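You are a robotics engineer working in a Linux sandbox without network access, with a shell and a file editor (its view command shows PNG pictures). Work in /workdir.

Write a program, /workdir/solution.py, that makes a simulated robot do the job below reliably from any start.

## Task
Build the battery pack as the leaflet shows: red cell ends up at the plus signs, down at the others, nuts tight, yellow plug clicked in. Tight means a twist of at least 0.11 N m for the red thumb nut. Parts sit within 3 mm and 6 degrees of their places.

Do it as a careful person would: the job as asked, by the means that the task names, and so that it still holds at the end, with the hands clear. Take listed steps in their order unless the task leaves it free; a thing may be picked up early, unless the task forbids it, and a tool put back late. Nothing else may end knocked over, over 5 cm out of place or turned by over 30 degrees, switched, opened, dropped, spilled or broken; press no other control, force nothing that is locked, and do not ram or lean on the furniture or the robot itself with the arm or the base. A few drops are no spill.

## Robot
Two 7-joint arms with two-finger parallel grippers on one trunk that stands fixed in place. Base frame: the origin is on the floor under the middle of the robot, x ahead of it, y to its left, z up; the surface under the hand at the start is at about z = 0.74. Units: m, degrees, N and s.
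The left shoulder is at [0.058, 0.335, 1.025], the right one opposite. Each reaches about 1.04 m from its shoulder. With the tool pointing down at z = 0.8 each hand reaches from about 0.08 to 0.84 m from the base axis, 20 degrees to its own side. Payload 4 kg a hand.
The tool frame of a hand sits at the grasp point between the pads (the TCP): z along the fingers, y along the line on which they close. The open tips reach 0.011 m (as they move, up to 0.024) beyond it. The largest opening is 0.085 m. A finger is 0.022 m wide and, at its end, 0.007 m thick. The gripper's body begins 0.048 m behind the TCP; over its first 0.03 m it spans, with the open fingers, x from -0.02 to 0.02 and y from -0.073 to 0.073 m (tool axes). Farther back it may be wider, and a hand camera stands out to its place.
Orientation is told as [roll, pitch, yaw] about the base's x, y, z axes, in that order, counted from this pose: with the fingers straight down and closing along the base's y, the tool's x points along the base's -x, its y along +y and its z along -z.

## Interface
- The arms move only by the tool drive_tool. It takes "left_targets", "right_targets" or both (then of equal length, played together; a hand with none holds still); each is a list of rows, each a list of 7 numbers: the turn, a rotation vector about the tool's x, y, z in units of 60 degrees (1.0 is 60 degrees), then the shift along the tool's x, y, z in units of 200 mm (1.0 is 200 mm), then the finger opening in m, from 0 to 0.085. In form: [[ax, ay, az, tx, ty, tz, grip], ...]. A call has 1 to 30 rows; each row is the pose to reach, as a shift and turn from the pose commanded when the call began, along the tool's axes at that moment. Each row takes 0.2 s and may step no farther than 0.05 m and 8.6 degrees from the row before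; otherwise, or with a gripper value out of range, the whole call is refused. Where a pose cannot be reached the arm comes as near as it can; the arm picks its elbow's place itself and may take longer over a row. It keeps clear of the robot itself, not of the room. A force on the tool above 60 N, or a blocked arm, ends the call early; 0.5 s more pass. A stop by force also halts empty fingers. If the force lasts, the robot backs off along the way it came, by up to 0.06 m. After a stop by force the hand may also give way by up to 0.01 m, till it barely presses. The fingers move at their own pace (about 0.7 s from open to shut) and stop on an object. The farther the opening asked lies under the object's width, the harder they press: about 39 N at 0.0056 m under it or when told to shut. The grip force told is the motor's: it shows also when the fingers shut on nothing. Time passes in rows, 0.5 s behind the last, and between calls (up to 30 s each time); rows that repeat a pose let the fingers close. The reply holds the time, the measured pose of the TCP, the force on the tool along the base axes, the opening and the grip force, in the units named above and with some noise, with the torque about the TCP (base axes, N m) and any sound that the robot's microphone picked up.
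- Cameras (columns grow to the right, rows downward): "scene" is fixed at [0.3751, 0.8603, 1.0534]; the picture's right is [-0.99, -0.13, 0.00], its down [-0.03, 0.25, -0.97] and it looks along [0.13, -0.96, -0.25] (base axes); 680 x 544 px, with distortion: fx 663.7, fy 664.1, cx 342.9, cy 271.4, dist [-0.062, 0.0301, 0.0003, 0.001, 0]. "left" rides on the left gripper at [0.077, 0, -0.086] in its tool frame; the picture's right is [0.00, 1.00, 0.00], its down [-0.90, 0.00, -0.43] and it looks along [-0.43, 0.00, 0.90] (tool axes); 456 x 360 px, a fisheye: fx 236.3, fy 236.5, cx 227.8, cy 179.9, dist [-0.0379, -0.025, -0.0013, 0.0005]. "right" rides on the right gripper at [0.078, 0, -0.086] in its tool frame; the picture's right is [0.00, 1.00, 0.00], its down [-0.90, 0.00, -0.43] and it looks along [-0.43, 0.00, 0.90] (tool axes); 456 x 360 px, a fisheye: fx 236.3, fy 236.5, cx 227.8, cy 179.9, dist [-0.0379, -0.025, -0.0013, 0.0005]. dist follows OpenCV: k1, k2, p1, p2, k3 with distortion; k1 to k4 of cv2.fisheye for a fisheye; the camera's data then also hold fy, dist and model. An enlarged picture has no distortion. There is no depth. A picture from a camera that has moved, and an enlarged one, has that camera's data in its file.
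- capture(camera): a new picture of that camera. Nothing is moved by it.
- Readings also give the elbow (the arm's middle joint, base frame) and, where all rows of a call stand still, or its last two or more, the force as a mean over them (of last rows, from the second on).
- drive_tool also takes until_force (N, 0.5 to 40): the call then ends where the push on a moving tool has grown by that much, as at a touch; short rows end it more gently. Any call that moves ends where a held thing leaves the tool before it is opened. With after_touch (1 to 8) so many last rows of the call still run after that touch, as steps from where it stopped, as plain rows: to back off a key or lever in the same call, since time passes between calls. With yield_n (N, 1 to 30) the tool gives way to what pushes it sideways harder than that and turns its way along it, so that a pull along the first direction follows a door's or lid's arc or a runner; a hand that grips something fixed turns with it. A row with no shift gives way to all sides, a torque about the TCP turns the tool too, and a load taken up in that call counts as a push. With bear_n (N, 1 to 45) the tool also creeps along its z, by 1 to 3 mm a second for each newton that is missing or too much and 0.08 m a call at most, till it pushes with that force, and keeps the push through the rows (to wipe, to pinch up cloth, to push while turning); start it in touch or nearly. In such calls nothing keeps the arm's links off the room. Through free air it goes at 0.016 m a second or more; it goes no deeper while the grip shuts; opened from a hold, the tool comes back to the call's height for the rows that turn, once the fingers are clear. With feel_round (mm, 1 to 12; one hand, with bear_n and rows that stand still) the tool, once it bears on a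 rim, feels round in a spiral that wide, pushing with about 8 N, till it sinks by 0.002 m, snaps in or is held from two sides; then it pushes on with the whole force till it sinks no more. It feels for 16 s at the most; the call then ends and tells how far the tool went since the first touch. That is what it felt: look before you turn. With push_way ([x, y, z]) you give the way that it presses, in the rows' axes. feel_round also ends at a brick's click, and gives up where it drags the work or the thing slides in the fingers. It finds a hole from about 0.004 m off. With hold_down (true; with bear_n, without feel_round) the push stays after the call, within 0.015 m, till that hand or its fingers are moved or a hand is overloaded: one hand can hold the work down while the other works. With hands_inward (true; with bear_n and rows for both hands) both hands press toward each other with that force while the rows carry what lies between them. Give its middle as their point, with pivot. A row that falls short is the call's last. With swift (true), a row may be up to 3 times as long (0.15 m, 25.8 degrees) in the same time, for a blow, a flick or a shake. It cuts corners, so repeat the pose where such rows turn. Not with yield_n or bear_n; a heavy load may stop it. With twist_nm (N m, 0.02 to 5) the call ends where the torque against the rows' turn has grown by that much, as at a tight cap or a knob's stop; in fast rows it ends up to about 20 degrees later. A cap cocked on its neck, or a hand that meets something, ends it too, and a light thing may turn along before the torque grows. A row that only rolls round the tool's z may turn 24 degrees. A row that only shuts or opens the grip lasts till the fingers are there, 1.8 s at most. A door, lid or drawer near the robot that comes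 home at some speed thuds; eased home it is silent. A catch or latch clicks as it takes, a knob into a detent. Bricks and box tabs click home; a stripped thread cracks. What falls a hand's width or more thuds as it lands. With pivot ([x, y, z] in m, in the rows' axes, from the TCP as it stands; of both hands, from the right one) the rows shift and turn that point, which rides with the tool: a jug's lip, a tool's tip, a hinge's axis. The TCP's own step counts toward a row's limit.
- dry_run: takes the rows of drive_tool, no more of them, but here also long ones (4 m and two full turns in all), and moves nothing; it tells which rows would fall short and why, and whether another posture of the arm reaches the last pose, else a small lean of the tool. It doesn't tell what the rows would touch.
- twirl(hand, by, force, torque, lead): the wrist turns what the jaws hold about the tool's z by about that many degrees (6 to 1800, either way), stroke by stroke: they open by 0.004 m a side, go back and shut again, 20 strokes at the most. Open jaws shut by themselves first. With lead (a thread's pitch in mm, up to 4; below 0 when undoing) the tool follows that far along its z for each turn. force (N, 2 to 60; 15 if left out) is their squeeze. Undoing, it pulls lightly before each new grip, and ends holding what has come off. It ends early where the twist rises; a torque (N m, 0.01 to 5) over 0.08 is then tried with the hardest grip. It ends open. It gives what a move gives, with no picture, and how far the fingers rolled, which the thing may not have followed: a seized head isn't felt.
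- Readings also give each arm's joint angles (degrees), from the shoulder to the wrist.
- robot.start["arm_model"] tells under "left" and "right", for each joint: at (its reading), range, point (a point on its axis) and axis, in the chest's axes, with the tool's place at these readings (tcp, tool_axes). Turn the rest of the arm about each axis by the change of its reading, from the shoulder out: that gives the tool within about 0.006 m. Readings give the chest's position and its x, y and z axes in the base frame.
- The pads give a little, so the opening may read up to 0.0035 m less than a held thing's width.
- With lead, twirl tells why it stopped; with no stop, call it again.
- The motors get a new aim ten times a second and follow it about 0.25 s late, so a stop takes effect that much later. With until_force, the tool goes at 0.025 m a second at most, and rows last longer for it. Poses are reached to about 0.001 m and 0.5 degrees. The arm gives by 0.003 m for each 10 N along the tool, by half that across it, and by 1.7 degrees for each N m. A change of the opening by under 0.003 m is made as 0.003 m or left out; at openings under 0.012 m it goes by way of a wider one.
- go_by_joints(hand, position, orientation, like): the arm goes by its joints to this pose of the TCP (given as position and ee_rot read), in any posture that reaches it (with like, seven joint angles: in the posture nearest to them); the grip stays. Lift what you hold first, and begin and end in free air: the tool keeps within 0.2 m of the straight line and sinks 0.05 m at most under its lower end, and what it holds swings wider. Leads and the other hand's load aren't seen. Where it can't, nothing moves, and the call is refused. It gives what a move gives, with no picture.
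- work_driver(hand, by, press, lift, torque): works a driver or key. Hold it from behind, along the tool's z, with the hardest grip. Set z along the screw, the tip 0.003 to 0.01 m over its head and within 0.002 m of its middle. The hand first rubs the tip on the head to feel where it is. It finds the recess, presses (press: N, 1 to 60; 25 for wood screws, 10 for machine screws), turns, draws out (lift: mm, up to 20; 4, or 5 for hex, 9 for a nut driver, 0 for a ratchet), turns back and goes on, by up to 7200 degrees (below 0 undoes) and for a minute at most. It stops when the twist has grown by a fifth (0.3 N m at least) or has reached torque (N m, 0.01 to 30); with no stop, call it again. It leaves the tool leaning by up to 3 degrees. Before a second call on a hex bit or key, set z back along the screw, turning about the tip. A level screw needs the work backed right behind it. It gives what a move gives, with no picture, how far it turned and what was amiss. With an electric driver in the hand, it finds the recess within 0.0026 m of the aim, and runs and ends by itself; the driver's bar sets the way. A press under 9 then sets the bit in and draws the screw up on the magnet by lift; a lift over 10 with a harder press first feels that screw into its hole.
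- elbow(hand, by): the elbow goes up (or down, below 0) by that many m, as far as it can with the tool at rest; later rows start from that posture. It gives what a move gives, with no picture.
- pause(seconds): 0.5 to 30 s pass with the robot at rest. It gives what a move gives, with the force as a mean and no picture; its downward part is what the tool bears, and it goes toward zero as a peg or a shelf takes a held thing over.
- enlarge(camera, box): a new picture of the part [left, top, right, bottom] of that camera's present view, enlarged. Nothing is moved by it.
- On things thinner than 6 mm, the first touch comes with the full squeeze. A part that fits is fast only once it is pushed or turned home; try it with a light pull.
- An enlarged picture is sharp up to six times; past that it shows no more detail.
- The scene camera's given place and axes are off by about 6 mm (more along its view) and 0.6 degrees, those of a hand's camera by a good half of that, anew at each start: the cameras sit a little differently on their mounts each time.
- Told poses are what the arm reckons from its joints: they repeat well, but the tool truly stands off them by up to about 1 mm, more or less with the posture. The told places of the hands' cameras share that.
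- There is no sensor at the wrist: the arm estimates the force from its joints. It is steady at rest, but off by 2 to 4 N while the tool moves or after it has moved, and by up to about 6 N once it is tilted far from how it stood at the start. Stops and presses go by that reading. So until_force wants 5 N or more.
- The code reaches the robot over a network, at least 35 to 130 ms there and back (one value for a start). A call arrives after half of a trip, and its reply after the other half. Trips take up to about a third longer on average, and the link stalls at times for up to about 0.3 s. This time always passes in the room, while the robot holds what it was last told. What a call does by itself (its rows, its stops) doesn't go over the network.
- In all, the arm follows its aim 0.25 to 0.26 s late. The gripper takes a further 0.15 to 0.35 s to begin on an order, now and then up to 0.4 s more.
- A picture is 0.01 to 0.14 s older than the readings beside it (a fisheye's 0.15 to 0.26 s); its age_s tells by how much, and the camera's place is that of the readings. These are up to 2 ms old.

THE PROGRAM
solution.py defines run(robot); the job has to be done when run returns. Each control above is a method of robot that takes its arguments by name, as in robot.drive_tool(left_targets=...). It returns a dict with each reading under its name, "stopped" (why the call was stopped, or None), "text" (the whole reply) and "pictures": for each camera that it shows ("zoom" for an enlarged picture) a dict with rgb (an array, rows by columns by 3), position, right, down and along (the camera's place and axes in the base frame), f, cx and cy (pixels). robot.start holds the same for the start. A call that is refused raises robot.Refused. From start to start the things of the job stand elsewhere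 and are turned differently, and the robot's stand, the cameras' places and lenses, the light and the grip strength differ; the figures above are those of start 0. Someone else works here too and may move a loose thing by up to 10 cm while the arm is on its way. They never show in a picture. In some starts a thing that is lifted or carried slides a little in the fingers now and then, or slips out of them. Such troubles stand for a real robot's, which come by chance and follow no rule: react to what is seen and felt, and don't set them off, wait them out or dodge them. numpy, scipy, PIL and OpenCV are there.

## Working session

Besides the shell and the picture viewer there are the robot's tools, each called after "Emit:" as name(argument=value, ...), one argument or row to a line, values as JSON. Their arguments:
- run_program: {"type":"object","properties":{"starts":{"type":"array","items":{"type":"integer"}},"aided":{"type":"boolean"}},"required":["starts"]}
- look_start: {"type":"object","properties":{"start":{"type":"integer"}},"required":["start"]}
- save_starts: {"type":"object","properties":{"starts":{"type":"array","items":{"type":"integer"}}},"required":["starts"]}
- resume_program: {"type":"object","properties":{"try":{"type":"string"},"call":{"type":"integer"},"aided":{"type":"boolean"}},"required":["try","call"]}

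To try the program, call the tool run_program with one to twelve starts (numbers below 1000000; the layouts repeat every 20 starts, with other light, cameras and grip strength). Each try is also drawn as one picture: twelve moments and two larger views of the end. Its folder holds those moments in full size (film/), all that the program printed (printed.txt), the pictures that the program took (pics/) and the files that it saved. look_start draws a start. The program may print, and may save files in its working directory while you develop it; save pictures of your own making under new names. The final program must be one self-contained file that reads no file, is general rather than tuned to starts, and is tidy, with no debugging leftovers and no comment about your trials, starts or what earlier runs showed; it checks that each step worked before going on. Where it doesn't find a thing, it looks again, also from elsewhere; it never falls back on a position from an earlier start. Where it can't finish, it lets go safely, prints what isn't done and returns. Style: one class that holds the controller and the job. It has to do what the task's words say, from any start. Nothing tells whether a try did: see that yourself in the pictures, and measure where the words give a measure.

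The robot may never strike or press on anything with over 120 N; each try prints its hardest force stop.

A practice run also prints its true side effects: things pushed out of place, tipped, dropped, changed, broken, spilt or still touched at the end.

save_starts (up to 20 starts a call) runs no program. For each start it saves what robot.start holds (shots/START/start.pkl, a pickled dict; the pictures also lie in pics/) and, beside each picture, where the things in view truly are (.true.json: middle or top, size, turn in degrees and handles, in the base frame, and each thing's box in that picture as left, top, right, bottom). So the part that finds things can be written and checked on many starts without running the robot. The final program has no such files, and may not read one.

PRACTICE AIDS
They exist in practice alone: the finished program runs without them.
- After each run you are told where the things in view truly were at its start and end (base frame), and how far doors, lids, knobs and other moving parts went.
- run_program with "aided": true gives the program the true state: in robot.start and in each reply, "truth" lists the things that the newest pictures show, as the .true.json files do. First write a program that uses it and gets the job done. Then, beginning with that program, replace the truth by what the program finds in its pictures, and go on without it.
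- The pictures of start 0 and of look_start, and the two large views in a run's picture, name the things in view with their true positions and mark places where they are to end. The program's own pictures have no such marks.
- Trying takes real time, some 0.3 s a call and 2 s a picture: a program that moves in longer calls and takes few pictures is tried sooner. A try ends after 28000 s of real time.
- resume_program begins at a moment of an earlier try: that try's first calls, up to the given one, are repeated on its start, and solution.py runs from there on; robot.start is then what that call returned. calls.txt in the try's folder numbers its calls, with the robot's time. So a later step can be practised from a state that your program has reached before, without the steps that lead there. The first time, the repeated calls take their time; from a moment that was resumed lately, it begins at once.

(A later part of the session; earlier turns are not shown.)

```bash
cd /workdir && sed -n 1,400p dev/p2_job.py
```

```text
class PackBuilder:
    """Drives the two arms and builds the pack. A step that doesn't work raises RuntimeError."""

    def __init__(self, robot):
        self.robot, self.readings = robot, robot.start
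        self.opening = dict.fromkeys(SIDES, WIDEST)
        self.aim = {hand: self.tool(hand) for hand in SIDES}
        self.held = dict.fromkeys(SIDES)
        self.cameras = {hand: SimpleNamespace(lens=robot.start["pictures"][hand], correction=np.eye(4), gains=1,
                                              mount=inverse(self.tool(hand)) @ told_pose(robot.start["pictures"][hand]))
                        for hand in SIDES}
        self.holder = pose((0.55, 0, BENCH_HEIGHT), turn(-90 * Z))
        self.leaflet = np.zeros((0, 3))
        self.pack = HOLDER_POINTS
        self.plus = []
        self.bumps = []
        self.snapped = self.over_seat = self.located = False

    # Moving the arms.

    def call(self, control, **arguments):
        reply = getattr(self.robot, control)(**arguments)
        self.readings = {**self.readings, **reply}
        self.snapped |= any(row.startswith("heard") and ("snap" in row or "click" in row)
                            for row in reply["text"].splitlines())
        return reply

    def tool(self, hand):
        axes = Rotation.from_euler("xyz", self.readings[hand + "_ee_rot"], degrees=True).as_matrix()
        return pose(self.readings[hand + "_position"], axes @ DOWN)

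    def height(self, frame):
        return (frame[2, 3] - self.holder[2, 3]) / MM

    def drive(self, hand, path, **options):
        """Runs the tool through the poses and tells whether it was stopped at a touch.

        Rows count from the commanded pose. The tool rests a little off it, so that pose is
        reckoned along and only drawn gently towards the readings.
        """
        for first in range(0, len(path), 30):
            targets = path[first:first + 30]
            steps = [inverse(self.aim[hand]) @ target for target in targets]
            rows = [np.r_[rotation_of(step[:3, :3]) / 60, step[:3, 3] / 0.2, self.opening[hand] * MM].tolist()
                    for step in steps]
            stopped = self.call("drive_tool", **{hand + "_targets": rows}, **options)["stopped"]
            aim, tool = targets[-1], self.tool(hand)
            distance, angle = gap(aim, tool)
            self.aim[hand] = tool if stopped or distance > 1.5 or angle > 0.9 else between(aim, tool, 0.25)
            self.check_hold(hand)
            if stopped and not options:
                raise RuntimeError(f"the {hand} arm was stopped: {stopped}")
            if stopped:
                return True
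        return False

    def move(self, hand, target, step=25, rest=0, **options):
        return self.drive(hand, line(self.aim[hand], target, step) + [target] * rest, **options)

    def settle(self, hand, target):
        for allowed in (0.8, 0.8, 2):
            self.move(hand, target, rest=1)
            distance, angle = gap(self.tool(hand), target)
            if distance < allowed and angle < allowed / 2:
                return
        raise RuntimeError(f"the {hand} hand doesn't reach its place")

    def travel(self, hand, target):
        """Goes over everything on the bench, and makes large moves and turns well in front of the leaflet.

        Parts are carried along a lane between the holder and the bench's edge.
        """
        def aloft(tool):
            return within_reach(hand, raised(tool, max(TRAVEL_HEIGHT - self.height(tool), 0)), FULL_REACH)

        def withdrawn(tool):
            across = (inverse(self.holder) @ tool)[1, 3]
            depth = across - LANE * MM if self.held[hand] else max(across, tool[0, 3] - 0.56, 0)
            return pose(tool[:3, 3] - depth * self.holder[:3, 1], tool[:3, :3])

        here = self.aim[hand]
        roll = SIDES[hand] * self.readings[hand + "_joint angles"][6]
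        winding = (twist_and_swing(target, middle_twist(hand, target))[0]
                   - twist_and_swing(here, middle_twist(hand, here) - roll)[0])
        out, back = [here, aloft(here)], [aloft(target), target]
        if abs(winding) > 20 or np.linalg.norm((target - here)[:2, 3]) > 70 * MM:
            out, back = out + [withdrawn(out[-1])], [withdrawn(back[0])] + back
        route, path = out + back, []
        for start, end in zip(route, route[1:]):
            path += line(start, end, 40, winding if start is out[-1] else 0)
        self.drive(hand, path + [target] * 3)

    def park(self, hand):
        place = PARKING * [1, SIDES[hand], 1]
        if np.linalg.norm(self.tool(hand)[:3, 3] - place) > 20 * MM:
            self.travel(hand, pose(place, tool_axes(120 * SIDES[hand])))

    def make_room_for(self, hand):
        self.park("left" if hand == "right" else "right")

    def set_fingers(self, hand, opening):
        self.opening[hand] = opening
        self.drive(hand, [self.aim[hand]])

    def take_hold(self, kind, choice):
        hand = choice.hand
        self.set_fingers(hand, 0)
        if not -4 < self.readings[hand + "_opening"] / MM - choice.width < 2.5:
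            self.set_fingers(hand, choice.width + PLAY)
            self.move(hand, self.aim[hand] @ placed(z=-40))
            raise RuntimeError(f"the {hand} hand missed the {kind}")
        self.held[hand] = SimpleNamespace(kind=kind, width=choice.width, grasp=choice.grasp, troubles=0)

    def check_hold(self, hand):
        held = self.held[hand]
        if held and self.readings[hand + "_opening"] / MM < held.width - 6:
            self.held[hand] = None
            raise RuntimeError(f"the {held.kind} slipped out of the {hand} hand")

    def let_go(self, hand):
        width, self.held[hand] = self.held[hand].width, None
        self.set_fingers(hand, width + PLAY)

    def held_part(self, hand):
        return self.tool(hand) @ inverse(self.held[hand].grasp)

    # Choosing poses.

    def fixtures(self):
        return np.vstack([apply(self.holder, self.pack), self.leaflet, *self.bumps])

    def strain(self, hand, tool, opening, obstacles):
        """How awkward a tool pose is; infinite where it is out of reach or the hand would hit something."""
        reach = stretch(hand, tool)
        if not LEAST_REACH < reach <= FULL_REACH:
            return np.inf
        room = clearance(obstacles, tool, opening)
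        middle = middle_twist(hand, tool)
        twist = twist_and_swing(tool, middle)[0]
        return (np.inf if room < -1.5 else 4 * max(6 - room, 0) + max(reach - EASY_REACH, 0) / MM
                + 0.1 * max(abs(twist - middle) - 100, 0))

    def best_grasp(self, hand, grips, part, obstacles, later=None, stance=np.eye(4)):
        """The easiest grasp of a part, or None if there is none.

        The grips are meant for the part in the given stance. later(grasp, width) is the cost of what follows.
        """
        best, least = None, np.inf
        for grip in grips:
            for grasp in grasps(grip):
                cost = 0.6 * np.degrees(np.arccos(min(-grasp[2, 2], 1))) + 0.1 * abs(grasp[0, 3]) / MM
                grasp = stance @ grasp
                if cost < least:
                    cost += self.strain(hand, part @ grasp, grip.width + PLAY, obstacles)
                if cost < least and later:
                    cost += later(grasp, grip.width)
                if cost < least:
                    best, least = SimpleNamespace(hand=hand, grasp=grasp, width=grip.width, cost=cost), cost
        return best

    def placing(self, hand, kind, seat, grasp, width):
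        """The cost of setting a part on its seat with a grasp, and the easier way round to do it."""
        options, fixtures = [], self.fixtures()
        for yaw in (0, 180):
            option = turned_about(seat, seat[:3, 3], yaw * Z)
            tools = [raised(self.holder @ option @ grasp, above) for above in (0, PARTS[kind].stroke + 4)]
            options.append((sum(self.strain(hand, tool, width + PLAY, fixtures) for tool in tools), option))
        return min(options, key=lambda option: option[0])

    def vantage(self, hand, point, twist, height, slant=0.15):
        """A free tool pose, as near the twist as can be, whose camera looks down on a point."""
        best, fixtures = (np.inf, None), self.fixtures()
        for shift, extra in product((0, 60 * Y, -60 * Y, -70 * X, 120 * Y, -120 * Y), (0, 45, -45, 90, -90, 180)):
            axes = tool_axes(twist + extra)
            eye = point + MM * (height * (Z + slant * axes[:, 0]) + shift)
            tool = within_reach(hand, pose(eye - axes @ self.cameras[hand].mount[:3, 3], axes), about=point)
            cost = 0.1 * (abs(extra) + np.linalg.norm(shift))
            if cost < best[0]:
                best = min(best, (cost + self.strain(hand, tool, WIDEST + 20, fixtures), tool), key=lambda o: o[0])
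        if best[1] is None:
            raise RuntimeError(f"the {hand} camera can't be brought over its aim")
        return best[1]

    # Seeing.

    def view(self, hand, picture):
        camera = self.cameras[hand]
        smooth = cv2.GaussianBlur((picture["rgb"] * camera.gains).astype(np.float32), (0, 0), 0.7)
        view = {**picture, "pose": told_pose(picture) @ camera.correction, "smooth": smooth}
        hands = [(self.tool(side), self.readings[side + "_opening"] / MM) for side in SIDES]
        return {**view, "fingers": finger_mask(view, hands)}

    def capture(self, hand):
        return self.view(hand, self.call("capture", camera=hand)["pictures"][hand])

    def zoom(self, hand, points):
        """An enlarged picture of the points."""
        camera = self.cameras[hand]
        pixels = project({**camera.lens, "pose": self.tool(hand) @ camera.mount @ camera.correction}, points)
        size = np.array(camera.lens["rgb"].shape[1::-1])
        low, high = np.clip(pixels.min(0), 0, size), np.clip(pixels.max(0), 0, size)
        half = int(np.clip((high - low).max() / 2 + 10, 38, size.min() / 2))
        middle = np.clip((low + high) / 2, half, size - half).astype(int)
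        box = np.r_[middle - half, middle + half].tolist()
        return self.view(hand, self.call("enlarge", camera=hand, box=box)["pictures"]["zoom"])

    def close_ups(self, hand, kind, part):
        """Enlarged pictures of a part: one, or one for each half of a long part."""
        (start, end), width, heights = PARTS[kind].extent
        spans = [(start, 0), (0, end)] if end - start > 100 else [(start, end)]
        return [self.zoom(hand, apply(part, block(span, width, heights))) for span in spans]

    def plan_view(self, view, height, hidden_by=()):
        """A wide picture laid on a level over the bench, and where it shows that level."""
        level = raised(self.holder, height)
        pixels = project(view, apply(level, PLAN))
        seen = ((pixels[..., 1] > 1) & (pixels[..., 1] < FINGER_ROW)
                & (np.linalg.norm(pixels - [view["cx"], view["cy"]], axis=2) < IMAGE_RADIUS)).astype(np.uint8)
        eye = apply(inverse(level), view["pose"][:3, 3])
        for points in hidden_by:
            points = apply(inverse(level), points)
            points = points[points[:, 2] < 0.9 * eye[2]]
            shadow = eye + (points - eye) * (eye[2] / (eye[2] - points[:, 2:]))
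            corners = np.round((shadow - PLAN[0, 0])[:, :2] / MM / PLAN_STEP).astype(np.int32)
            cv2.fillConvexPoly(seen, cv2.convexHull(corners), 0)
        return sample(view["smooth"], pixels), seen > 0

    def bench_view(self, view, height):
        """A plan view without the leaflet and the pack."""
        pack = apply(self.holder, self.pack[self.pack[:, 2] > 7 * MM])
        rgb, seen = self.plan_view(view, height, (self.leaflet, pack))
        return rgb, ~grown(~seen, 3)

    def spot(self, view, kind):
        """Rough poses of what may be loose parts of a kind in a wide picture."""
        spec = PARTS[kind]
        rgb, seen = self.bench_view(view, spec.seen_at)
        if kind == "frame":
            place, score = match_frame(rgb, seen)
            return [self.holder @ place] if score > 0.1 else []
        guesses, red = [], (likeness(rgb, "red") > 0.5) & seen
        for points, own in blobs((likeness(rgb, spec.colour) > 0.5) & seen):
            area, middle, yaw = len(points) * PLAN_STEP ** 2, points.mean(0), long_way(points)
            if spec.area[0] < area < spec.area[1]:
                red_end = PLAN[red & grown(own, 9)][:, :2] / MM
                if kind == "cell" and len(red_end):
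                    yaw = np.degrees(np.arctan2(*(red_end.mean(0) - middle)[::-1]))
                guesses.append(placed(*middle, spec.lies_at, yaw) @ placed(x=-spec.middle))
        return [self.holder @ guess for guess in sorted(guesses, key=lambda guess: np.linalg.norm(guess[:2, 3]))]

    def clutter(self, view, kind=None, part=None):
        """Points on the tops of the coloured things in a wide picture, apart from one part."""
        rgb, seen = self.bench_view(view, 11)
        found = [self.fixtures()]
        for colour, top in CLUTTER_HEIGHTS.items():
            for points, _ in blobs((likeness(rgb, colour) > 0.5) & seen):
                points = apply(self.holder, MM * np.c_[points, np.full(len(points), top)])
                if part is not None and colour != "wood":
                    points = points[distances(points, part, (*PARTS[kind].extent[:2], (-50, 50))) > 6]
                found.append(points[::2])
        return np.vstack(found)

    def fit_loose(self, views, kind, guess, doubts=(0,)):
        """The pose near a guess of a part that lies on the bench, or None."""
        spec = PARTS[kind]
        starts = (guess @ placed(spec.middle, yaw=doubt) @ placed(x - spec.middle, y, 0, yaw)
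                  for (x, y, yaw), doubt in product(NUDGES, doubts))
        part, quality = best_fit(views, spec.shape, starts, (6, 6, spec.rise, 3, 3, 12))
        return part if quality > FAIR_FIT else None

    def measure_held(self, hand):
        """Finds how the held part sits in the fingers; it may have slid or swung between them."""
        held, tool = self.held[hand], self.tool(hand)
        expected, pads = self.held_part(hand), apply(tool, 15 * MM * Z)
        starts = (raised(turned_about(expected, pads, swing * tool[:3, 1]), -slide)
                  for swing, slide in product((0, 12, -12, 30, -30), (0, 4, 8, -4, 13)))
        part, quality = best_fit(self.close_ups(hand, held.kind, expected), PARTS[held.kind].shape, starts,
                                 (3, 1, 3, 0.7, 5, 0.7), tool[:3, :3])
        if quality < FAIR_FIT:
            raise RuntimeError(f"the {held.kind} can't be made out in the {hand} hand")
        held.grasp = inverse(part) @ tool
        return part

    # Getting to know the bench.

    def balance_colours(self, hand):
        """Makes the bench round the holder a plain grey, and returns the picture that this was judged by."""
        view = self.capture(hand)
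        rgb, seen = self.plan_view(view, 0)
        near = (np.abs(PLAN[..., 0]) < 300 * MM) & (np.abs(PLAN[..., 1]) < 120 * MM)
        self.cameras[hand].gains *= BENCH_BRIGHTNESS / np.median(rgb[seen & near], axis=0)
        return self.view(hand, view)

    def find_holder(self):
        self.make_room_for("right")
        for x, y, lean in ((0.46, -0.03, 15), (0.52, -0.2, 20), (0.46, 0.14, 20), (0.38, -0.03, 0)):
            self.travel("right", pose((x, y, 1.03), tool_axes(0, -lean * Y)))
            rgb, seen = self.plan_view(self.capture("right"), 12)
            place, score = match_holder(rgb, seen & (apply(self.holder, PLAN)[..., 0] < 0.84))
            if score > HOLDER_SCORE:
                self.holder = self.holder @ place
                return
        raise RuntimeError("the holder wasn't found")

    def study_front(self):
        """Reads the signs and finds the leaflet. Tells for each pocket whether it has a plus sign."""
        for side, back, height in ((0, 55, 240), (50, 70, 270), (-50, 40, 220)):
            place = apply(self.holder, MM * np.array([side, -back, height]))
            self.travel("right", within_reach("right", pose(place, tool_axes(heading(self.holder) + 90, -27 * Y))))
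            view = self.balance_colours("right")
            rgb, seen = self.plan_view(view, 12)
            place, score = match_holder(rgb, seen & (np.linalg.norm(PLAN, axis=2) < 180 * MM))
            if score < HOLDER_SCORE:
                continue
            self.holder = self.holder @ place
            leaflet = self.find_leaflet(view)
            face = self.zoom("right", apply(self.holder, block((-85, 85), (-18, -18), (5, 25))))
            signs = [project(face, apply(self.holder, block((x - 7, x + 7), (-18, -18), (5, 25), 1))) for x in POCKETS]
            plus = [likeness(sample(face["smooth"], sign[None]), "red").mean() > 0.08 for sign in signs]
            if leaflet is not None and sum(plus) == 3:
                self.leaflet = apply(leaflet, LEAFLET_POINTS)
                return plus
        raise RuntimeError("the signs or the leaflet weren't made out")

    def find_leaflet(self, view):
        """The middle of the leaflet's foot, from its two large blue drawings."""
        found = []
        for drawing in LEAFLET_DRAWINGS:
            rgb, seen = self.plan_view(view, drawing[2])
            patches = [points.mean(0) for points, _ in blobs((likeness(rgb, "blue") > 0.5) & seen)
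                       if len(points) * PLAN_STEP ** 2 > 800]
            expected = drawing[:2] + [0, LEAFLET_DISTANCE]
            nearest = min(patches, key=lambda patch: np.linalg.norm(patch - expected), default=np.full(2, np.inf))
            if np.linalg.norm(nearest - expected) > 95:
                return None
            found.append(nearest)
        seen_span, span = found[1] - found[0], (LEAFLET_DRAWINGS[1] - LEAFLET_DRAWINGS[0])[:2]
        if abs(np.linalg.norm(seen_span) - np.linalg.norm(span)) > 30:
            return None
        yaw = np.degrees(np.arctan2(*seen_span[::-1]) - np.arctan2(*span[::-1]))
        return self.holder @ placed(*np.mean(found, 0), 0, yaw) @ placed(*-LEAFLET_DRAWINGS.mean(0)[:2])

    def contacts(self, view):
        """The contacts that are in plain sight: their places on the holder and their pixels."""
        warmth = view["smooth"][..., 0] - view["smooth"][..., 2]
        count, labels = cv2.connectedComponents((likeness(view["smooth"], "copper") > 0.5).astype(np.uint8))
        patches = [labels == label for label in range(1, count) if np.sum(labels == label) > 100]
        for x in POCKETS:
            rim = apply(self.holder, ring(x, CONTACT_HEIGHT, 5.1))
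            sight, expected = view["pose"][:3, 3] - rim.mean(0), project(view, rim).astype(np.float32)
            area = cv2.contourArea(expected)
            for patch in patches if sight[2] > 0.89 * np.linalg.norm(sight) else ():
                rows, columns = np.nonzero(cv2.dilate(patch.astype(np.uint8), np.ones((7, 7))))
                weights = np.clip((warmth[rows, columns] / np.median(warmth[patch]) - 0.15) / 0.7, 0, 1)
                pixel = np.average(np.c_[columns, rows], 0, weights)
                if 0.8 < weights.sum() / area < 1.15 and np.linalg.norm(pixel - expected.mean(0)) < 1.3 * area ** 0.5:
                    yield MM * np.array([x, 0, CONTACT_HEIGHT]), pixel

    def calibrate(self, hand):
        """Finds the camera's true place on the hand, and the holder's on the bench, from views all round it."""
        def errors(change):
            correction, place = pose(MM * change[:3], turn(change[3:6])), holder @ placed(*change[6:])
            misses = [(project({**view, "pose": told_pose(view) @ correction}, apply(place, point)) - pixel)
                      / view["f"] * 800 for view, point, pixel in sightings]
            return np.r_[np.ravel(misses), change[:3] / 4, change[3:6] / 0.4, (place[2, 3] - BENCH_HEIGHT) / MM / 2]

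        self.make_room_for(hand)
        holder, sightings, change = self.holder, [], np.zeros(10)
        camera = self.cameras[hand]
        for twist, along, across, height, lean in CALIBRATION_VIEWS:
            point = apply(self.holder, MM * np.array([along, across, CONTACT_HEIGHT]))
            tool = self.vantage(hand, point, heading(self.holder) + 90 + twist * SIDES[hand], height)
            self.travel(hand, turned_about(tool, point, -lean * Y) if tool[2, 2] < -0.99 else tool)
            if not sightings:
                self.balance_colours(hand)
            view = self.zoom(hand, apply(self.holder, block((-72, 72), (-8, 8), (10, 10))))
            sightings += [(view, point, pixel) for point, pixel in self.contacts(view)]
            if len(sightings) > 3:
                change = least_squares(errors, change, loss="soft_l1").x
                camera.correction = pose(MM * change[:3], turn(change[3:6]))
                self.holder = holder @ placed(*change[6:])
        if len(sightings) < 16 or np.median(np.abs(errors(change))) > 1.5:
            raise RuntimeError(f"the {hand} camera couldn't be calibrated")

    def locate(self, hand, kind, seat):
        """Measures anew where the holder is, by its studs or its socket. It can shift a little in its nest."""
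        features = {"plug": SOCKET_SHAPE, "nut": [STUD_SHAPE[int(seat[0, 3] > 0)]]}.get(kind, STUD_SHAPE)
        self.make_room_for(hand)
        for aside in (-38, -45, -55) if self.held[hand] else (0, -20, -35):
            views = []
            for cloud, _, _ in features:
                top = apply(self.holder, [cloud[:, 0].mean(), aside * MM, max(cloud[:, 2].max(), 70 * MM)])
                self.travel(hand, self.vantage(hand, top, 90 * SIDES[hand], 170, slant=0))
                views.append(self.zoom(hand, apply(self.holder, cloud)))
            slack = (2, 2, 0.01, 0.01, 0.01, 1 if len(features) > 1 else 0.01)
            holder, quality = fit(views, features, self.holder, slack, reaches=(20, 12, 6, 4, 3))
            if quality > FAIR_FIT:
                self.holder, self.located = holder, True
```

```bash
cd /workdir && sed -n 401,780p dev/p2_job.py
```

```text
                return
        raise RuntimeError("the holder couldn't be measured")

    # Fetching parts.

    def search(self, kind):
        """Looks round the bench and yields each loose part of a kind, with the things round it."""
        tried = []
        for hand in sorted(SIDES, key=lambda hand: hand != PARTS[kind].side):
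            for x, y in SURVEY_SPOTS[hand]:
                self.make_room_for(hand)
                self.travel(hand, self.vantage(hand, apply(self.holder, (x * MM, y * MM, 0)), 90 * SIDES[hand], 370))
                for guess in self.spot(self.capture(hand), kind):
                    if all(gap(guess, other)[0] > 15 for other in tried):
                        tried.append(guess)
                        found = self.examine(hand, kind, guess)
                        if found:
                            yield found

    def examine(self, hand, kind, guess):
        """Measures a part from close above. It may have been moved since it was spotted."""
        spec = PARTS[kind]
        for _ in range(2):
            twist = 90 * SIDES[hand]
            self.travel(hand, self.vantage(hand, guess[:3, 3], twist, 290 if spec.extent[0][1] > 50 else 210))
            wide = self.capture(hand)
            part = min(self.spot(wide, kind), key=lambda part: gap(part, guess)[0], default=None)
            if part is None or gap(part, guess)[0] > 130:
                return None
            moved, guess = gap(part, guess)[0] > 35, part
            if not moved:
                break
        part = self.fit_loose([self.zoom(hand, apply(guess, block(*spec.extent)))], kind, guess, spec.doubts)
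        if part is None:
            return None
        return SimpleNamespace(kind=kind, part=part, obstacles=self.clutter(wide, kind, part))

    def pick(self, found, choice):
        """Takes a part up from the bench, after a last look from just above it."""
        hand, kind = choice.hand, found.kind
        self.make_room_for(hand)
        self.opening[hand] = choice.width + PLAY
        self.travel(hand, within_reach(hand, raised(levelled(found.part) @ choice.grasp, 50), FULL_REACH))
        part = self.fit_loose(self.close_ups(hand, kind, found.part), kind, found.part)
        if part is None or gap(part, found.part)[0] > 6:
            raise RuntimeError(f"the {kind} is no longer where it was")
        self.close_on(kind, levelled(part), choice)
        self.move(hand, raised(self.aim[hand], 25), step=10)

    def close_on(self, kind, part, choice):
        """Comes down over a part and grips it."""
        hand, target = choice.hand, part @ choice.grasp
        self.settle(hand, raised(target, 20))
        self.move(hand, target, step=4, until_force=10)
        if gap(self.tool(hand), target)[0] > 3:
            outside, tip = self.opening[hand] / 2 + 6, fingertip(self.opening[hand])
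            self.bumps.append(apply(self.tool(hand), block((-8, 8), (-outside, outside), (tip, tip))))
            raise RuntimeError(f"the {hand} hand met something on its way to the {kind}")
        self.take_hold(kind, choice)

    def fetch(self, hand, kind, later=None, stance=np.eye(4)):
        """Takes up a part in its grip for assembly, after moving it to a better spot if need be."""
        def direct(part, obstacles):
            return self.best_grasp(hand, GRIPS[kind][:1], levelled(part), obstacles, later, stance)

        for _ in range(3):
            for found in self.search(kind):
                choice = direct(found.part, found.obstacles)
                if choice:
                    return self.pick(found, choice)
                if self.relay(found, direct):
                    break
            else:
                break
        raise RuntimeError(f"no {kind} was found that can be picked up")

    def relay(self, found, direct):
        """Moves a part to a free spot in front of the holder from which it can be taken directly."""
        kind = found.kind
        choices = [self.best_grasp(hand, GRIPS[kind], levelled(found.part), found.obstacles) for hand in SIDES]
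        choice = min(filter(None, choices), key=lambda choice: choice.cost, default=None)
        if choice is None:
            return False

        def later(spot, obstacles):
            next_choice = direct(spot, obstacles)
            return next_choice.cost if next_choice else np.inf

        spot = self.free_spot(choice.hand, kind, choice, placed(z=PARTS[kind].lies_at), later, found.part)
        if spot is None:
            return False
        self.pick(found, choice)
        self.put_down(choice.hand, spot)
        return True

    def free_spot(self, hand, kind, hold, rest, later=None, part=None):
        """Where in front of the holder a part can be put down with a hold, or None.

        rest is its pose over the bench there, later(spot, obstacles) the cost of what follows, and
        part where it lies now.
        """
        self.make_room_for(hand)
        self.travel(hand, self.vantage(hand, apply(self.holder, (0, -90 * MM, 0)), 0, 370))
        view = self.capture(hand)
        rgb, seen = self.bench_view(view, 5)
        unsafe = apply(raised(self.holder, 10), PLAN[::3, ::3][(~seen | (rgb.mean(2) < 70))[::3, ::3]])
        obstacles = self.clutter(view, kind, part)
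        best, blocked = (np.inf, None), np.vstack([obstacles, unsafe])
        for x, y in sorted(product(range(-240, 241, 30), range(-70, -146, -25)), key=lambda spot: np.hypot(*spot)):
            for yaw in (0, 180, 90, 270):
                ground = self.holder @ placed(x, y, 0, yaw)
                if best[0] > 12 and distances(blocked, ground, (*PARTS[kind].extent[:2], (-50, 50))).min() > 20:
                    cost = self.strain(hand, ground @ rest @ hold.grasp, hold.width + PLAY, obstacles)
                    if later and cost < best[0]:
                        cost += later(ground @ rest, obstacles)
                    if cost < best[0]:
                        best = cost, ground @ rest
        return best[1]

    def put_down(self, hand, spot):
        held = self.held[hand]
        self.travel(hand, within_reach(hand, raised(spot @ held.grasp, 30), FULL_REACH))
        self.move(hand, raised(spot @ held.grasp, -6), step=4, until_force=8)
        self.let_go(hand)
        self.move(hand, raised(self.aim[hand], 30))

    def set_aside(self, hand):
        """Puts down what a hand holds, the way up that it hangs from the fingers."""
        held = self.held[hand]
        axes = (tool_axes(0) @ held.grasp[:3, :3].T)
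        lowest = (block(*PARTS[held.kind].extent) @ axes.T)[:, 2].min()
        spot = self.free_spot(hand, held.kind, held, pose(-lowest * Z, axes))
        if spot is None:
            raise RuntimeError(f"there is no room to put the {held.kind} down")
        self.put_down(hand, spot)

    def fetch_upright(self, kind, seat):
        """The left hand picks a part up and offers it to the right, which takes the end that is to be on top."""
        stance = REVERSED if seat[2, 0] < 0 else np.eye(4)
        meeting = self.holder @ placed(0, LANE, 135) @ pose(axes=turn(-45 * Y)) @ stance
        taking = self.best_grasp("right", [TAKING_GRIPS[kind]], meeting, self.fixtures(),
                                 lambda grasp, width: self.placing("right", kind, seat, grasp, width)[0],
                                 stance @ inverse(UPRIGHT))
        if taking is None:
            raise RuntimeError(f"the {kind}'s place is out of reach")
        if not self.held["left"]:
            self.fetch("left", kind, stance=stance)
        self.park("right")
        self.travel("left", meeting @ self.held["left"].grasp)
        part = self.measure_held("left")
        self.opening["right"] = taking.width + 18
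        self.travel("right", part @ taking.grasp @ placed(z=-70))
        self.move("right", part @ taking.grasp @ placed(z=-35), rest=3)
        starts = (raised(part, rise) for rise in (0, 3, -3, -7))
        part, quality = best_fit(self.close_ups("right", kind, part), PARTS[kind].shape, starts, (2, 2, 2, 2, 2, 2))
        self.check_hold("left")
        if quality < FAIR_FIT:
            raise RuntimeError(f"the right hand doesn't see the offered {kind}")
        target = part @ taking.grasp
        self.settle("right", target @ placed(z=-22))
        if self.move("right", target, step=4, until_force=10):
            self.move("right", target @ placed(z=-70))
            raise RuntimeError(f"the right hand met something on its way to the offered {kind}")
        self.take_hold(kind, taking)
        self.let_go("left")
        self.move("left", self.aim["left"] @ placed(z=-70))
        self.park("left")

    # Assembling.

    def fitter(self, kind, seat):
        """The hand that sets a part. A nut is turned by the left hand where that reaches it well."""
        top = self.holder @ seat @ next(grasps(GRIPS["nut"][0]))
        by_left = kind == "nut" and stretch("left", top) < max(stretch("right", top), EASY_REACH)
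        return "left" if by_left else "right"

    def line_up(self, hand, kind, seat):
        """Measures the held part in front of its seat, and brings it to just above where it meets the pack."""
        held, spec = self.held[hand], PARTS[kind]
        if kind == "nut":
            goal = raised(self.holder @ seat, spec.thread)
            goal = turned_about(goal, goal[:3, 3], (120 * SIDES[hand] - twist_and_swing(goal @ held.grasp, 0)[0]) * Z)
            goal = within_reach(hand, goal @ held.grasp, FULL_REACH, goal[:3, 3]) @ inverse(held.grasp)
        else:
            goal = self.holder @ self.placing(hand, kind, seat, held.grasp, held.width)[1]
        hovering = raised(goal, max(spec.stroke + 14, 90 - seat[2, 3] / MM))
        to_lane = LANE * MM * self.holder[:3, 1]
        self.make_room_for(hand)
        self.travel(hand, within_reach(hand, pose(to_lane) @ hovering @ held.grasp, FULL_REACH))
        self.measure_held(hand)
        target = goal @ held.grasp
        if clearance(self.fixtures(), target, held.width + PLAY) < -4:
            raise RuntimeError(f"the {kind} sits askew in the {hand} hand")
        self.over_seat, self.located = True, False
        self.move(hand, pose(0.6 * to_lane) @ hovering @ held.grasp)
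        self.move(hand, within_reach(hand, hovering @ held.grasp, FULL_REACH))
        if self.move(hand, raised(target, spec.stroke + 5), step=5, until_force=12):
            raise RuntimeError(f"something is in the way of the {kind}")
        self.settle(hand, raised(target, spec.stroke + 3))
        return goal

    def push_home(self, hand, goal):
        """Lowers the held part to its goal. Where it sticks the hand pushes, on a rim after feeling round."""
        def short():
            return self.height(self.held_part(hand)) - self.height(goal)

        kind, spec = self.held[hand].kind, PARTS[self.held[hand].kind]
        self.snapped = False
        self.move(hand, raised(goal @ self.held[hand].grasp, -3), step=3, until_force=10)
        for force in spec.pushes:
            if short() < 2.8 and (kind != "plug" or self.snapped):
                return
            options = {"bear_n": force, "push_way": (-self.aim[hand][2, :3]).tolist()}
            if short() > spec.stroke - spec.lead_in:
                self.drive(hand, [self.aim[hand]] * 2, feel_round=2.5, **options)
            else:
                self.drive(hand, [self.aim[hand]] * 15, **options)
            self.aim[hand] = self.tool(hand)
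        if short() > 2.8:
            self.move(hand, raised(self.aim[hand], spec.stroke + 5 - short()), step=3)
            raise RuntimeError(f"the {kind} doesn't go into its seat")

    def tighten(self, hand):
        """Takes the nut anew by its middle if it has shifted in the fingers, and screws it down."""
        nut, tool = self.held_part(hand), self.tool(hand)
        centred = nut[:3, 3] + next(grasps(GRIPS["nut"][0]))[2, 3] * Z
        centred = within_reach(hand, pose(centred, tool_axes(twist_and_swing(tool, 0)[0])), FULL_REACH, nut[:3, 3])
        distance, angle = gap(tool, centred)
        if distance > 1.5 or angle > 2:
            self.let_go(hand)
            self.settle(hand, centred)
        self.held[hand] = None
        for _ in range(5):
            stopped = self.call("twirl", hand=hand, by=1800, lead=THREAD_PITCH, torque=TIGHTENING_TORQUE)["stopped"]
            tight = "torque asked for" in (stopped or "")
            if tight:
                break
        self.aim[hand] = self.tool(hand)
        self.set_fingers(hand, 30)
        if not tight:
            raise RuntimeError("the nut doesn't get tight")

    def find_at_seat(self, hand, kind, seat):
        """The pose of a part in or over its seat, and whether it sits right; None if no such part shows.

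        Sideways there is more leeway, because the holder can shift a little in its nest.
        """
        spec, goal = PARTS[kind], self.holder @ seat
        shape = spec.shape[spec.shows]
        starts = (raised(goal, above) for above in np.arange(0, spec.stroke + spec.thread + 3, 4))
        part, quality = best_fit(self.close_ups(hand, kind, goal), shape, starts, (1, 1, 3, 1.5, 1.5, 2),
                                 reaches=(16, 8, 4, 3))
        if quality < (0.7 if kind == "frame" else FAIR_FIT):
            return None, False
        points = np.vstack([points for points, _, facing in shape if facing is None or goal[2, :3] @ facing > 0])
        return part, np.all(np.abs(apply(part, points) - apply(goal, points)) < MM * np.array([5, 5, 3.2]))

    def look_over_seat(self, hand, kind, seat):
        """Like find_at_seat, but from places chosen for it."""
        for twist, height in ((90, 190), (150, 170), (30, 170)):
            above = apply(self.holder, [seat[0, 3], 0, max(seat[2, 3], 60 * MM)])
            self.travel(hand, self.vantage(hand, above, twist * SIDES[hand], height))
            part, seated = self.find_at_seat(hand, kind, seat)
            if part is not None:
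                break
        return part, seated

    def retake(self, hand, kind, seat):
        """Grips a part that was left in or over its seat. Gives its goal, or None if it isn't there."""
        part, _ = self.look_over_seat(hand, kind, seat)
        if part is None:
            return None
        goal = raised(self.holder @ seat, PARTS[kind].thread)
        rise = self.height(part) - self.height(goal)
        standing = pose(part[:3, 3], goal[:3, :3])
        grip, stance = (TAKING_GRIPS[kind], inverse(pose(axes=seat[:3, :3]))) if kind in TAKING_GRIPS else (
            GRIPS[kind][0], np.eye(4))
        choice = self.best_grasp(hand, [grip], standing, self.fixtures(), stance=stance)
        if choice is None:
            raise RuntimeError(f"the {kind} can't be gripped where it is")
        self.opening[hand] = choice.width + PLAY
        self.travel(hand, within_reach(hand, raised(standing @ choice.grasp, 45), FULL_REACH))
        self.close_on(kind, standing, choice)
        return raised(standing, -max(rise, 0))

    def install(self, kind, seat):
        """Brings a part to its seat, fastens it and looks whether it sits right."""
        hand, goal = self.fitter(kind, seat), None
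        if self.over_seat and not self.held[hand]:
            goal = self.retake(hand, kind, seat)
        if goal is None:
            self.over_seat = False
            if not self.located:
                self.locate(hand, kind, seat)
            if not self.held[hand] and kind in TAKING_GRIPS:
                self.fetch_upright(kind, seat)
            elif not self.held[hand] and kind == "nut":
                self.fetch(hand, kind)
            elif not self.held[hand]:
                self.fetch(hand, kind, lambda grasp, width: self.placing(hand, kind, seat, grasp, width)[0])
            goal = self.line_up(hand, kind, seat)
        self.push_home(hand, goal)
        if kind == "nut":
            self.tighten(hand)
        else:
            self.let_go(hand)
        self.move(hand, within_reach(hand, raised(self.aim[hand], 45), FULL_REACH), step=10, rest=3)
        if not (self.find_at_seat(hand, kind, seat)[1] or self.look_over_seat(hand, kind, seat)[1]):
            raise RuntimeError(f"the {kind} isn't seen in its seat")

    def recover(self, giving_up=False):
        """After a mishap: a hold that has failed twice is given up, so that the part is taken anew."""
        if all(self.held.values()):
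            self.let_go("left")
        for hand, held in self.held.items():
            if held:
                held.troubles += 1
                if held.troubles > 1 or giving_up:
                    self.over_seat = False
                    self.set_aside(hand)

    def attempt(self, action, *arguments):
        """Runs an action and tells whether it worked."""
        try:
            action(*arguments)
        except (RuntimeError, self.robot.Refused) as trouble:
            print(f"Trouble: {trouble}.")
            return False
        return True

    def complete(self, kind, seat):
        self.over_seat, self.bumps = False, []
        for _ in range(ATTEMPTS):
            if self.attempt(self.install, kind, seat):
                self.pack = np.vstack([self.pack, apply(seat, block(*PARTS[kind].extent, 6))])
                return True
            self.attempt(self.recover)
        return False

    def prepare(self):
        """Finds the holder, reads its signs and calibrates the cameras."""
        self.find_holder()
        self.plus = self.study_front()
        self.calibrate("right")
        holder = self.holder
        self.calibrate("left")
        self.holder = holder

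    def steps(self):
        """The leaflet's steps: each part with its seat in the holder's frame."""
        red_up, red_down = placed(z=CONTACT_HEIGHT + 21) @ UPRIGHT, placed(z=CONTACT_HEIGHT + 21.8) @ UPRIGHT @ REVERSED
        return ([("cell", placed(x) @ red_up) for x, plus in zip(POCKETS, self.plus) if plus]
                + [("cell", placed(x) @ red_down) for x, plus in zip(POCKETS, self.plus) if not plus]
                + [("frame", placed(z=FRAME_SEAT))]
                + [("link", placed(x, 0, LINK_SEAT)) for x in POCKETS.reshape(3, 2).mean(1)]
                + [("cover", placed(z=COVER_SEAT))]
                + [("nut", placed(x, 0, NUT_SEAT)) for x in STUDS]
                + [("plug", placed(SOCKET, 0, SOCKET_TOP) @ UPRIGHT)])

    def build(self):
        if self.attempt(self.prepare) or self.attempt(self.prepare):
            steps = self.steps()
            while steps and self.complete(*steps[0]):
                del steps[0]
            print("Not fitted: " + ", ".join(kind for kind, _ in steps) + "." if steps else "The pack is built.")
        else:
            print("Nothing is fitted: the holder couldn't be measured.")
        self.attempt(self.recover, True)
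        for hand in SIDES:
            self.attempt(self.park, hand)


def run(robot):
    PackBuilder(robot).build()
```

```bash
cd /workdir && cat dev/tail.py dev/exp_drop.py dev/dv.py dev/build.py dev/ed.py; ls runs
```

```text
# ---- DEV ----
import pickle, os, sys, time, traceback
np.set_printoptions(precision=2, suppress=True, linewidth=200)
LOG = open('log.txt', 'w', buffering=1)
def log(*a): print(*a, file=LOG)
def fmt(T): return '[%s | %s]' % (' '.join('%.2f' % v for v in T[:3, 3] / MM), ' '.join('%.1f' % v for v in rotation_of(T[:3, :3])))
DEV = None
_fit = fit
def fit(views, shape, start, slack, axes=np.eye(3), reaches=(24, 16, 8, 4, 3)):
    r = _fit(views, shape, start, slack, axes, reaches)
    who = sys._getframe(1).f_code.co_name
    if who != 'best_fit': note(who, views, shape, start, slack, axes, reaches, r, 1)
    return r
def note(who, views, shape, start, slack, axes, reaches, r, count):
    name = next((k for k, p in PARTS.items() if any(shape[0] is piece for piece in p.shape)), 'feat')
    log('   fit', who, name, [v['n'] for v in views], 'x%d q %.2f' % (count, r[1]), fmt(r[0]), 'd', fmt(inverse(start) @ r[0]))
    DEV.fits.append((who, name, [v['n'] for v in views], shape, start, slack, axes, reaches, r))
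_best_fit = best_fit
def best_fit(views, shape, starts, slack, axes=np.eye(3), reaches=(24, 16, 8, 4, 3)):
    used = []
    def each():
        for s in starts: used.append(s); yield s
    r = _best_fit(views, shape, each(), slack, axes, reaches)
    f = sys._getframe(1); who = f.f_code.co_name
    if who == 'fit_loose': who = f.f_back.f_code.co_name
    note(who, views, shape, used[0], slack, axes, reaches, r, len(used))
    return r
_print = print
def print(*a, **k):
    if 'file' in k: return _print(*a, **k)
    _print(*a, **k); _print('PRINT', *a, file=LOG)
class Dev(PackBuilder):
    def __init__(s, robot):
        global DEV; DEV = s
        s.n = 0; s.fits = []; s.views = {}; s.states = {}
        super().__init__(robot)
    def call(s, control, **a):
        s.n += 1; r = super().call(control, **a)
        odd = [l for l in r['text'].split('\n') if l and not l.startswith(('left_', 'right_', 'chest', 't:')) and 'allow a turn' not in l]
        if control not in ('capture', 'enlarge'):
            h = a.get('hand') or ('left' if 'left_targets' in a else 'right')
            f = sys._getframe(1); names = []
            while f and f.f_code.co_name not in ('build', 'run', 'install', 'attempt'): names.append(f.f_code.co_name); f = f.f_back
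            if f is None or True: log('%d t%.0f' % (s.n, r['t']), '<'.join(n for n in dict.fromkeys(names) if n not in ('drive', 'move', '<lambda>', 'make_room_for', 'prepare'))[:34], h[0], len(a.get(h + '_targets', [])), (np.array(r[h + '_position']) * 1000).round(1), r[h + '_ee_rot'], 'F', r[h + '_contact_force'], 'T', r[h + '_torque'], 'o%.1f' % (r[h + '_opening'] * 1000), 'j4 %.0f j7 %.0f' % (r[h + '_joint angles'][3], r[h + '_joint angles'][6]), [o[:400] for o in odd] or '')
        return r
    def view(s, hand, picture):
        v = super().view(hand, picture); v['n'] = s.n
        s.views[s.n] = {**{k: x for k, x in v.items() if k not in ('smooth', 'rgb', 'fingers')}, 'hand': hand, 'hands': [(s.tool(h), s.readings[h + '_opening'] / MM) for h in SIDES], 'gains': np.array(s.cameras[hand].gains), 'tool': s.tool(hand), 'holder': s.holder, 'leaflet': s.leaflet, 'pack': s.pack}
        return v
    def settle(s, hand, target):
        try: super().settle(hand, target)
        finally: log('   settled %.2f mm %.2f deg' % gap(s.tool(hand), target))
    def calibrate(s, hand):
        try: super().calibrate(hand)
        finally: log('CAL', hand, fmt(s.cameras[hand].correction), 'holder', fmt(s.holder), s.cameras[hand].gains)
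    def pick(s, found, choice):
        log('PICK', found.kind, fmt(found.part), choice.hand, 'cost %.1f' % choice.cost, fmt(choice.grasp @ pose(axes=DOWN))); super().pick(found, choice)
    def spot(s, view, kind):
        r = super().spot(view, kind); log('   spot', kind, view['n'], [fmt(g) for g in r]); return r
    def measure_held(s, hand, *a, **k):
        r = super().measure_held(hand, *a, **k); log('   held', fmt(pose(axes=DOWN) @ inverse(s.held[hand].grasp))); return r
    def push_home(s, hand, goal):
        try: super().push_home(hand, goal)
        finally:
            if s.held[hand]: log('   short %.2f' % (s.height(s.held_part(hand)) - s.height(goal)), 'snapped', s.snapped)
    def find_at_seat(s, *a):
        r = super().find_at_seat(*a); log('   seated', r[1]); return r
    def complete(s, kind, seat):
        s.states[s.n] = pickle.dumps(dict(aim=s.aim, opening=s.opening, held=s.held, holder=s.holder, leaflet=s.leaflet, pack=s.pack, plus=s.plus, cams={h: (c.correction, c.gains, c.mount, {k: (v if k != 'rgb' else v.shape) for k, v in c.lens.items()}) for h, c in s.cameras.items()}, index=next(i for i, (k, q) in enumerate(PackBuilder.steps(s)) if k == kind and np.allclose(q, seat))))
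        log('=== STEP', kind, fmt(seat), 'after call', s.n, 't %.0f cpu %.0f' % (s.readings['t'], time.process_time())); return super().complete(kind, seat)
    def prepare(s):
        s.first = 0
        if not RESUME: return super().prepare()
        st = pickle.loads(RESUME[1]); s.n = RESUME[0]; s.first = st['index']; s.plus = st.get('plus', [True, False] * 3)
        for k in ('aim', 'opening', 'held', 'holder', 'leaflet', 'pack'): setattr(s, k, st[k])
        for h, (c, g, m, lens) in st['cams'].items(): s.cameras[h] = SimpleNamespace(correction=c, gains=g, mount=m, lens={**lens, 'rgb': np.zeros(lens['rgb'])})
    def steps(s): return super().steps()[s.first:STOP]
def run(robot):
    if RESUME:
        lens = dict(position=np.zeros(3), right=X, down=Y, along=Z)
        robot.start['pictures'] = {h: lens for h in SIDES}
    d = Dev(robot)
    try: d.build()
    except Exception: log(traceback.format_exc()); raise
    finally: pickle.dump((d.views, d.fits, d.states), open('dev.pkl', 'wb'))

# forced drops (practice only) + truth log + torque ladder
import random
NAMES = {'cell': 'green cell', 'frame': 'grey cell frame', 'link': 'copper link', 'cover': 'blue pack cover', 'nut': 'red thumb nut', 'plug': 'yellow arming plug'}
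P_DROP, GO_ON, LADDER = 0.75, True, True
Dev0 = Dev
class Dev(Dev0):
    fuse = None; kind = None; known = set()
    def complete(s, kind, seat):
        s.kind = kind
        s.fuse = random.uniform(0, 115 if kind in TAKING_GRIPS else 36) if random.random() < P_DROP else None
        ok = super().complete(kind, seat); s.fuse = None
        if not ok: log('FAILED', kind); s.attempt(s.recover, True)
        return ok or GO_ON
    def tell(s, r):
        for t in r.get('truth') or []:
            key = (t['name'], *[round(c * 200) for c in t['centre']], round(t.get('tilt', 0) / 8))
            if key not in s.known and t['name'] == NAMES.get(s.kind):
                log('   TRUE', t['name'], (apply(inverse(s.holder), t['centre']) / MM).round(), 'yaw', round(t['yaw'] - heading(s.holder)), 'tilt', t.get('tilt'), t.get('foot_top_z'))
            s.known.add(key)
    def call(s, control, **a):
        h = 'left' if 'left_targets' in a else 'right'
        if control == 'drive_tool' and len(a) == 1 and s.held[h] and s.fuse is not None and not all(s.held.values()):
            rows = a[h + '_targets']
            if s.fuse < len(rows):
                k = int(s.fuse); s.fuse = None; rows = [list(r) for r in (rows + [rows[-1]] * 4)[:k + 4]]
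                for r in rows[k:]: r[6] = (s.held[h].width + 6) * MM
                where = inverse(s.holder) @ s.aim[h] @ pose(np.array(rows[k + 1][3:6]) * .2, turn(np.array(rows[k + 1][:3]) * 60)) @ inverse(s.held[h].grasp)
                log('DROP', s.held[h].kind, h, fmt(where), 'v', ((np.array(rows[k + 1][3:6]) - rows[k][3:6]) @ (s.holder[:3, :3].T @ s.aim[h][:3, :3]).T).round(2))
                super().call(control, **{h + '_targets': rows})
                r = super().call(control, **{h + '_targets': [[0] * 7] * 10})
                s.tell(super().call('capture', camera='scene')); s.views[s.n] = {'gains': 1, 'hands': []}
                return {**r, 'stopped': 'dropped'}
            s.fuse -= len(rows)
        r = super().call(control, **a); s.tell(r)
        return r
    def tighten(s, hand):
        super().tighten(hand)
        if LADDER and (inverse(s.holder) @ s.tool(hand))[0, 3] > 0:
            for tq in (0.12, 0.18, 0.25, 0.32, 0.4, 0.5, 0.65, 0.8):
                log('LADDER', tq); r = s.call('twirl', hand=hand, by=90, lead=THREAD_PITCH, torque=tq)
                if 'torque asked' not in (r['stopped'] or ''): break
            s.aim[hand] = s.tool(hand); s.set_fingers(hand, 30)
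ATTEMPTS = 3
import sys,glob,pickle,cv2,numpy as np
sys.path.insert(0,'dev')
from mont import mont
exec(open('dev/p1_geo.py').read()+open('dev/p2_job.py').read())
np.set_printoptions(precision=2,suppress=True,linewidth=200)
def fmt(T): return '[%s | %s]' % (' '.join('%.2f' % v for v in T[:3, 3] / MM), ' '.join('%.1f' % v for v in rotation_of(T[:3, :3])))
class Run:
    def __init__(s,r):
        s.dir=glob.glob('runs/'+r.replace(':','_start')+('' if ':' in r else '*'))[0]; s.views,s.fits,s.states=pickle.load(open(s.dir+'/dev.pkl','rb'))
    def view(s,n):
        v=dict(s.views[n]); f=sorted(glob.glob(s.dir+'/pics/*.png'),key=lambda x:int(x.split('/')[-1].split('_')[0]))[-len(s.views):][list(s.views).index(n):]
        v['rgb']=cv2.imread(f[0])[:,:,::-1].copy(); v['smooth']=cv2.GaussianBlur((v['rgb']*v['gains']).astype('float32'),(0,0),0.7)
        v['fingers']=finger_mask(v,v['hands'] if 'hands' in v else s.old_hands(n)); return v
    def old_hands(s,n):
        import re
        H={}
        for l in open(s.dir+'/log.txt'):
            m=re.match(r'(\d+) t\d+ \S+ (\w) \d+ \[(.*?)\] \[(.*?)\] F .* o([\d.]+) j4',l)
            if m and int(m[1])<=n: H[m[2]]=(pose(np.array(m[3].split(),float)*MM,Rotation.from_euler('xyz',eval(m[4]),degrees=True).as_matrix()@DOWN),float(m[5]))
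        return list(H.values())
    def builder(s,n):
        b=PackBuilder.__new__(PackBuilder); v=s.views[n]; b.holder,b.leaflet,b.pack=v['holder'],v['leaflet'],v['pack']; return b
def show(rgb): return np.ascontiguousarray((255*np.clip(rgb/255.,0,1)**0.75).astype('uint8')[:,:,::-1])
def overlay(v,shape,T,text=''):
    im=show(v['rgb']*v['gains'])
    for P,N,c in outline(v,shape,T):
        px=project(v,apply(T,P)); e,ok=find_edges(v,px,N,c,3); good=ok&(np.abs(((px-e)*N).sum(1))<1.3)
        for q,g in zip(px,good): cv2.circle(im,tuple(np.round(q).astype(int)),1,(255,255,0) if g else (255,0,255),-1)
    cv2.drawContours(im,cv2.findContours(v['fingers'],cv2.RETR_LIST,cv2.CHAIN_APPROX_SIMPLE)[0],-1,(0,160,0),1)
    cv2.putText(im,text,(4,16),0,0.5,(0,255,255),1); return im
if __name__=='__main__':
    r=Run(sys.argv[1]); ims=[]
    for n in map(int,sys.argv[2:]):
        F=[f for f in r.fits if n in f[2]]; v=r.view(n)
        if F:
            f=max(F,key=lambda f:f[-1][1]); ims.append(overlay(v,f[3],f[-1][0],'%d %s %s q%.2f'%(n,f[0],f[1],f[-1][1])))
        else:
            ims.append(show(v['rgb']*v['gains'])); cv2.putText(ims[-1],str(n),(4,16),0,0.5,(0,255,255),1)
    mont(ims,min(4,len(ims)),'dev/m.png',0.9)
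"""python3 dev/build.py [final] [stop=N] [resume=RUN:CALL]"""
import sys,pickle,glob
opt=dict(a.split('=') if '=' in a else (a,1) for a in sys.argv[1:])
s=open('dev/p1_geo.py').read()+open('dev/p2_job.py').read()
if 'final' not in opt:
    res=None
    if 'resume' in opt:
        r,c=opt['resume'].split(':'); st=pickle.load(open(glob.glob(f'runs/{r}*/dev.pkl')[0],'rb'))[2]; res=(int(c),st[int(c)])
    s+=open('dev/tail.py').read()+(open('dev/exp_%s.py'%opt['exp']).read() if 'exp' in opt else '')+'\nSTOP=%r\nRESUME=%r\n'%(int(opt['stop']) if 'stop' in opt else None,res)
open('solution.py','w').write(s)
compile(s,'solution.py','exec')
def edit(path,*pairs):
    s=open(path).read()
    for old,new in zip(pairs[::2],pairs[1::2]):
        assert s.count(old)==1,(s.count(old),old)
        s=s.replace(old,new)
    open(path,'w').write(s)
002_start0
003_start0
004_start0
005_start0
006_start0
007_start0
008_start0
009_start0
010_start0
011_start101
011_start106
011_start109
011_start112
012_start201
012_start202
012_start203
012_start204
012_start205
012_start207
012_start208
012_start209
012_start211
012_start214
012_start216
012_start217
```

```bash
cd /workdir && cat runs/012_start205/log.txt | cut -c1-220; ls runs/012_start205/pics; python3 dev/dv.py 012:205 3 5 6 8 9 11 12
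```

```text
1 t5 call<travel<park<find_holder l 23 [ 379.5  430.2 1000.4] [0.1, 0.0, 119.8] F [1.3, -0.6, 1.3] T [-0.14, 0.05, 0.18] o85.2 j4 108 j7 75 
2 t8 call<travel<find_holder r 11 [ 459.7  -29.6 1029.8] [0.3, -15.1, -0.2] F [0.5, 1.5, 0.5] T [-0.24, 0.13, 0.02] o85.2 j4 88 j7 122 
4 t11 call<travel<study_front r 10 [521.9  15.1 979.7] [0.2, -27.1, 1.8] F [1.0, 2.5, 0.8] T [-0.39, 0.3, 0.07] o85.2 j4 90 j7 108 
7 t14 call<travel<study_front r 7 [ 511.5  -33.2 1010. ] [0.2, -27.1, 1.8] F [0.8, 1.9, 0.9] T [-0.27, 0.4, -0.06] o85.2 j4 95 j7 114 
10 t17 call<travel<study_front r 10 [538.5  66.3 959.8] [-0.1, -26.9, 2.3] F [0.0, 1.6, 0.0] T [-0.33, -0.03, 0.08] o85.2 j4 81 j7 107 
PRINT Trouble: the signs or the leaflet weren't made out.
13 t21 call<travel<find_holder r 11 [ 459.9  -29.8 1030.3] [-0.3, -15.0, 0.3] F [0.9, 2.2, -0.6] T [-0.36, 0.2, 0.11] o85.2 j4 87 j7 121 
15 t24 call<travel<study_front r 10 [524.9  14.2 980.2] [0.1, -26.8, 1.8] F [-0.2, 1.9, 1.1] T [-0.39, 0.2, 0.0] o85.2 j4 90 j7 108 
18 t26 call<travel<study_front r 7 [ 511.4  -34.1 1010.2] [0.1, -26.8, 1.8] F [0.8, 1.7, -0.5] T [-0.36, 0.24, -0.1] o85.2 j4 95 j7 114 
21 t30 call<travel<study_front r 10 [536.7  64.1 959.9] [-0.2, -27.2, 4.1] F [1.4, 1.5, -0.9] T [-0.26, 0.2, -0.01] o85.2 j4 83 j7 108 
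PRINT Trouble: the signs or the leaflet weren't made out.
PRINT Nothing is fitted: the holder couldn't be measured.
24 t36 call<travel<park r 26 [ 379.8 -430.1 1000.5] [0.0, -0.1, -119.9] F [1.4, 0.6, 0.9] T [0.02, 0.27, 0.16] o85.2 j4 108 j7 78 
000_left.json
000_left.png
000_right.json
000_right.png
000_scene.json
000_scene.png
004_right.json
004_right.png
007_right.json
007_right.png
008_zoom.json
008_zoom.png
010_right.json
010_right.png
011_zoom.json
011_zoom.png
014_right.json
014_right.png
015_zoom.json
015_zoom.png
017_right.json
017_right.png
020_right.json
020_right.png
021_zoom.json
021_zoom.png
023_right.json
023_right.png
024_zoom.json
024_zoom.png
027_right.json
027_right.png
028_zoom.json
028_zoom.png
```

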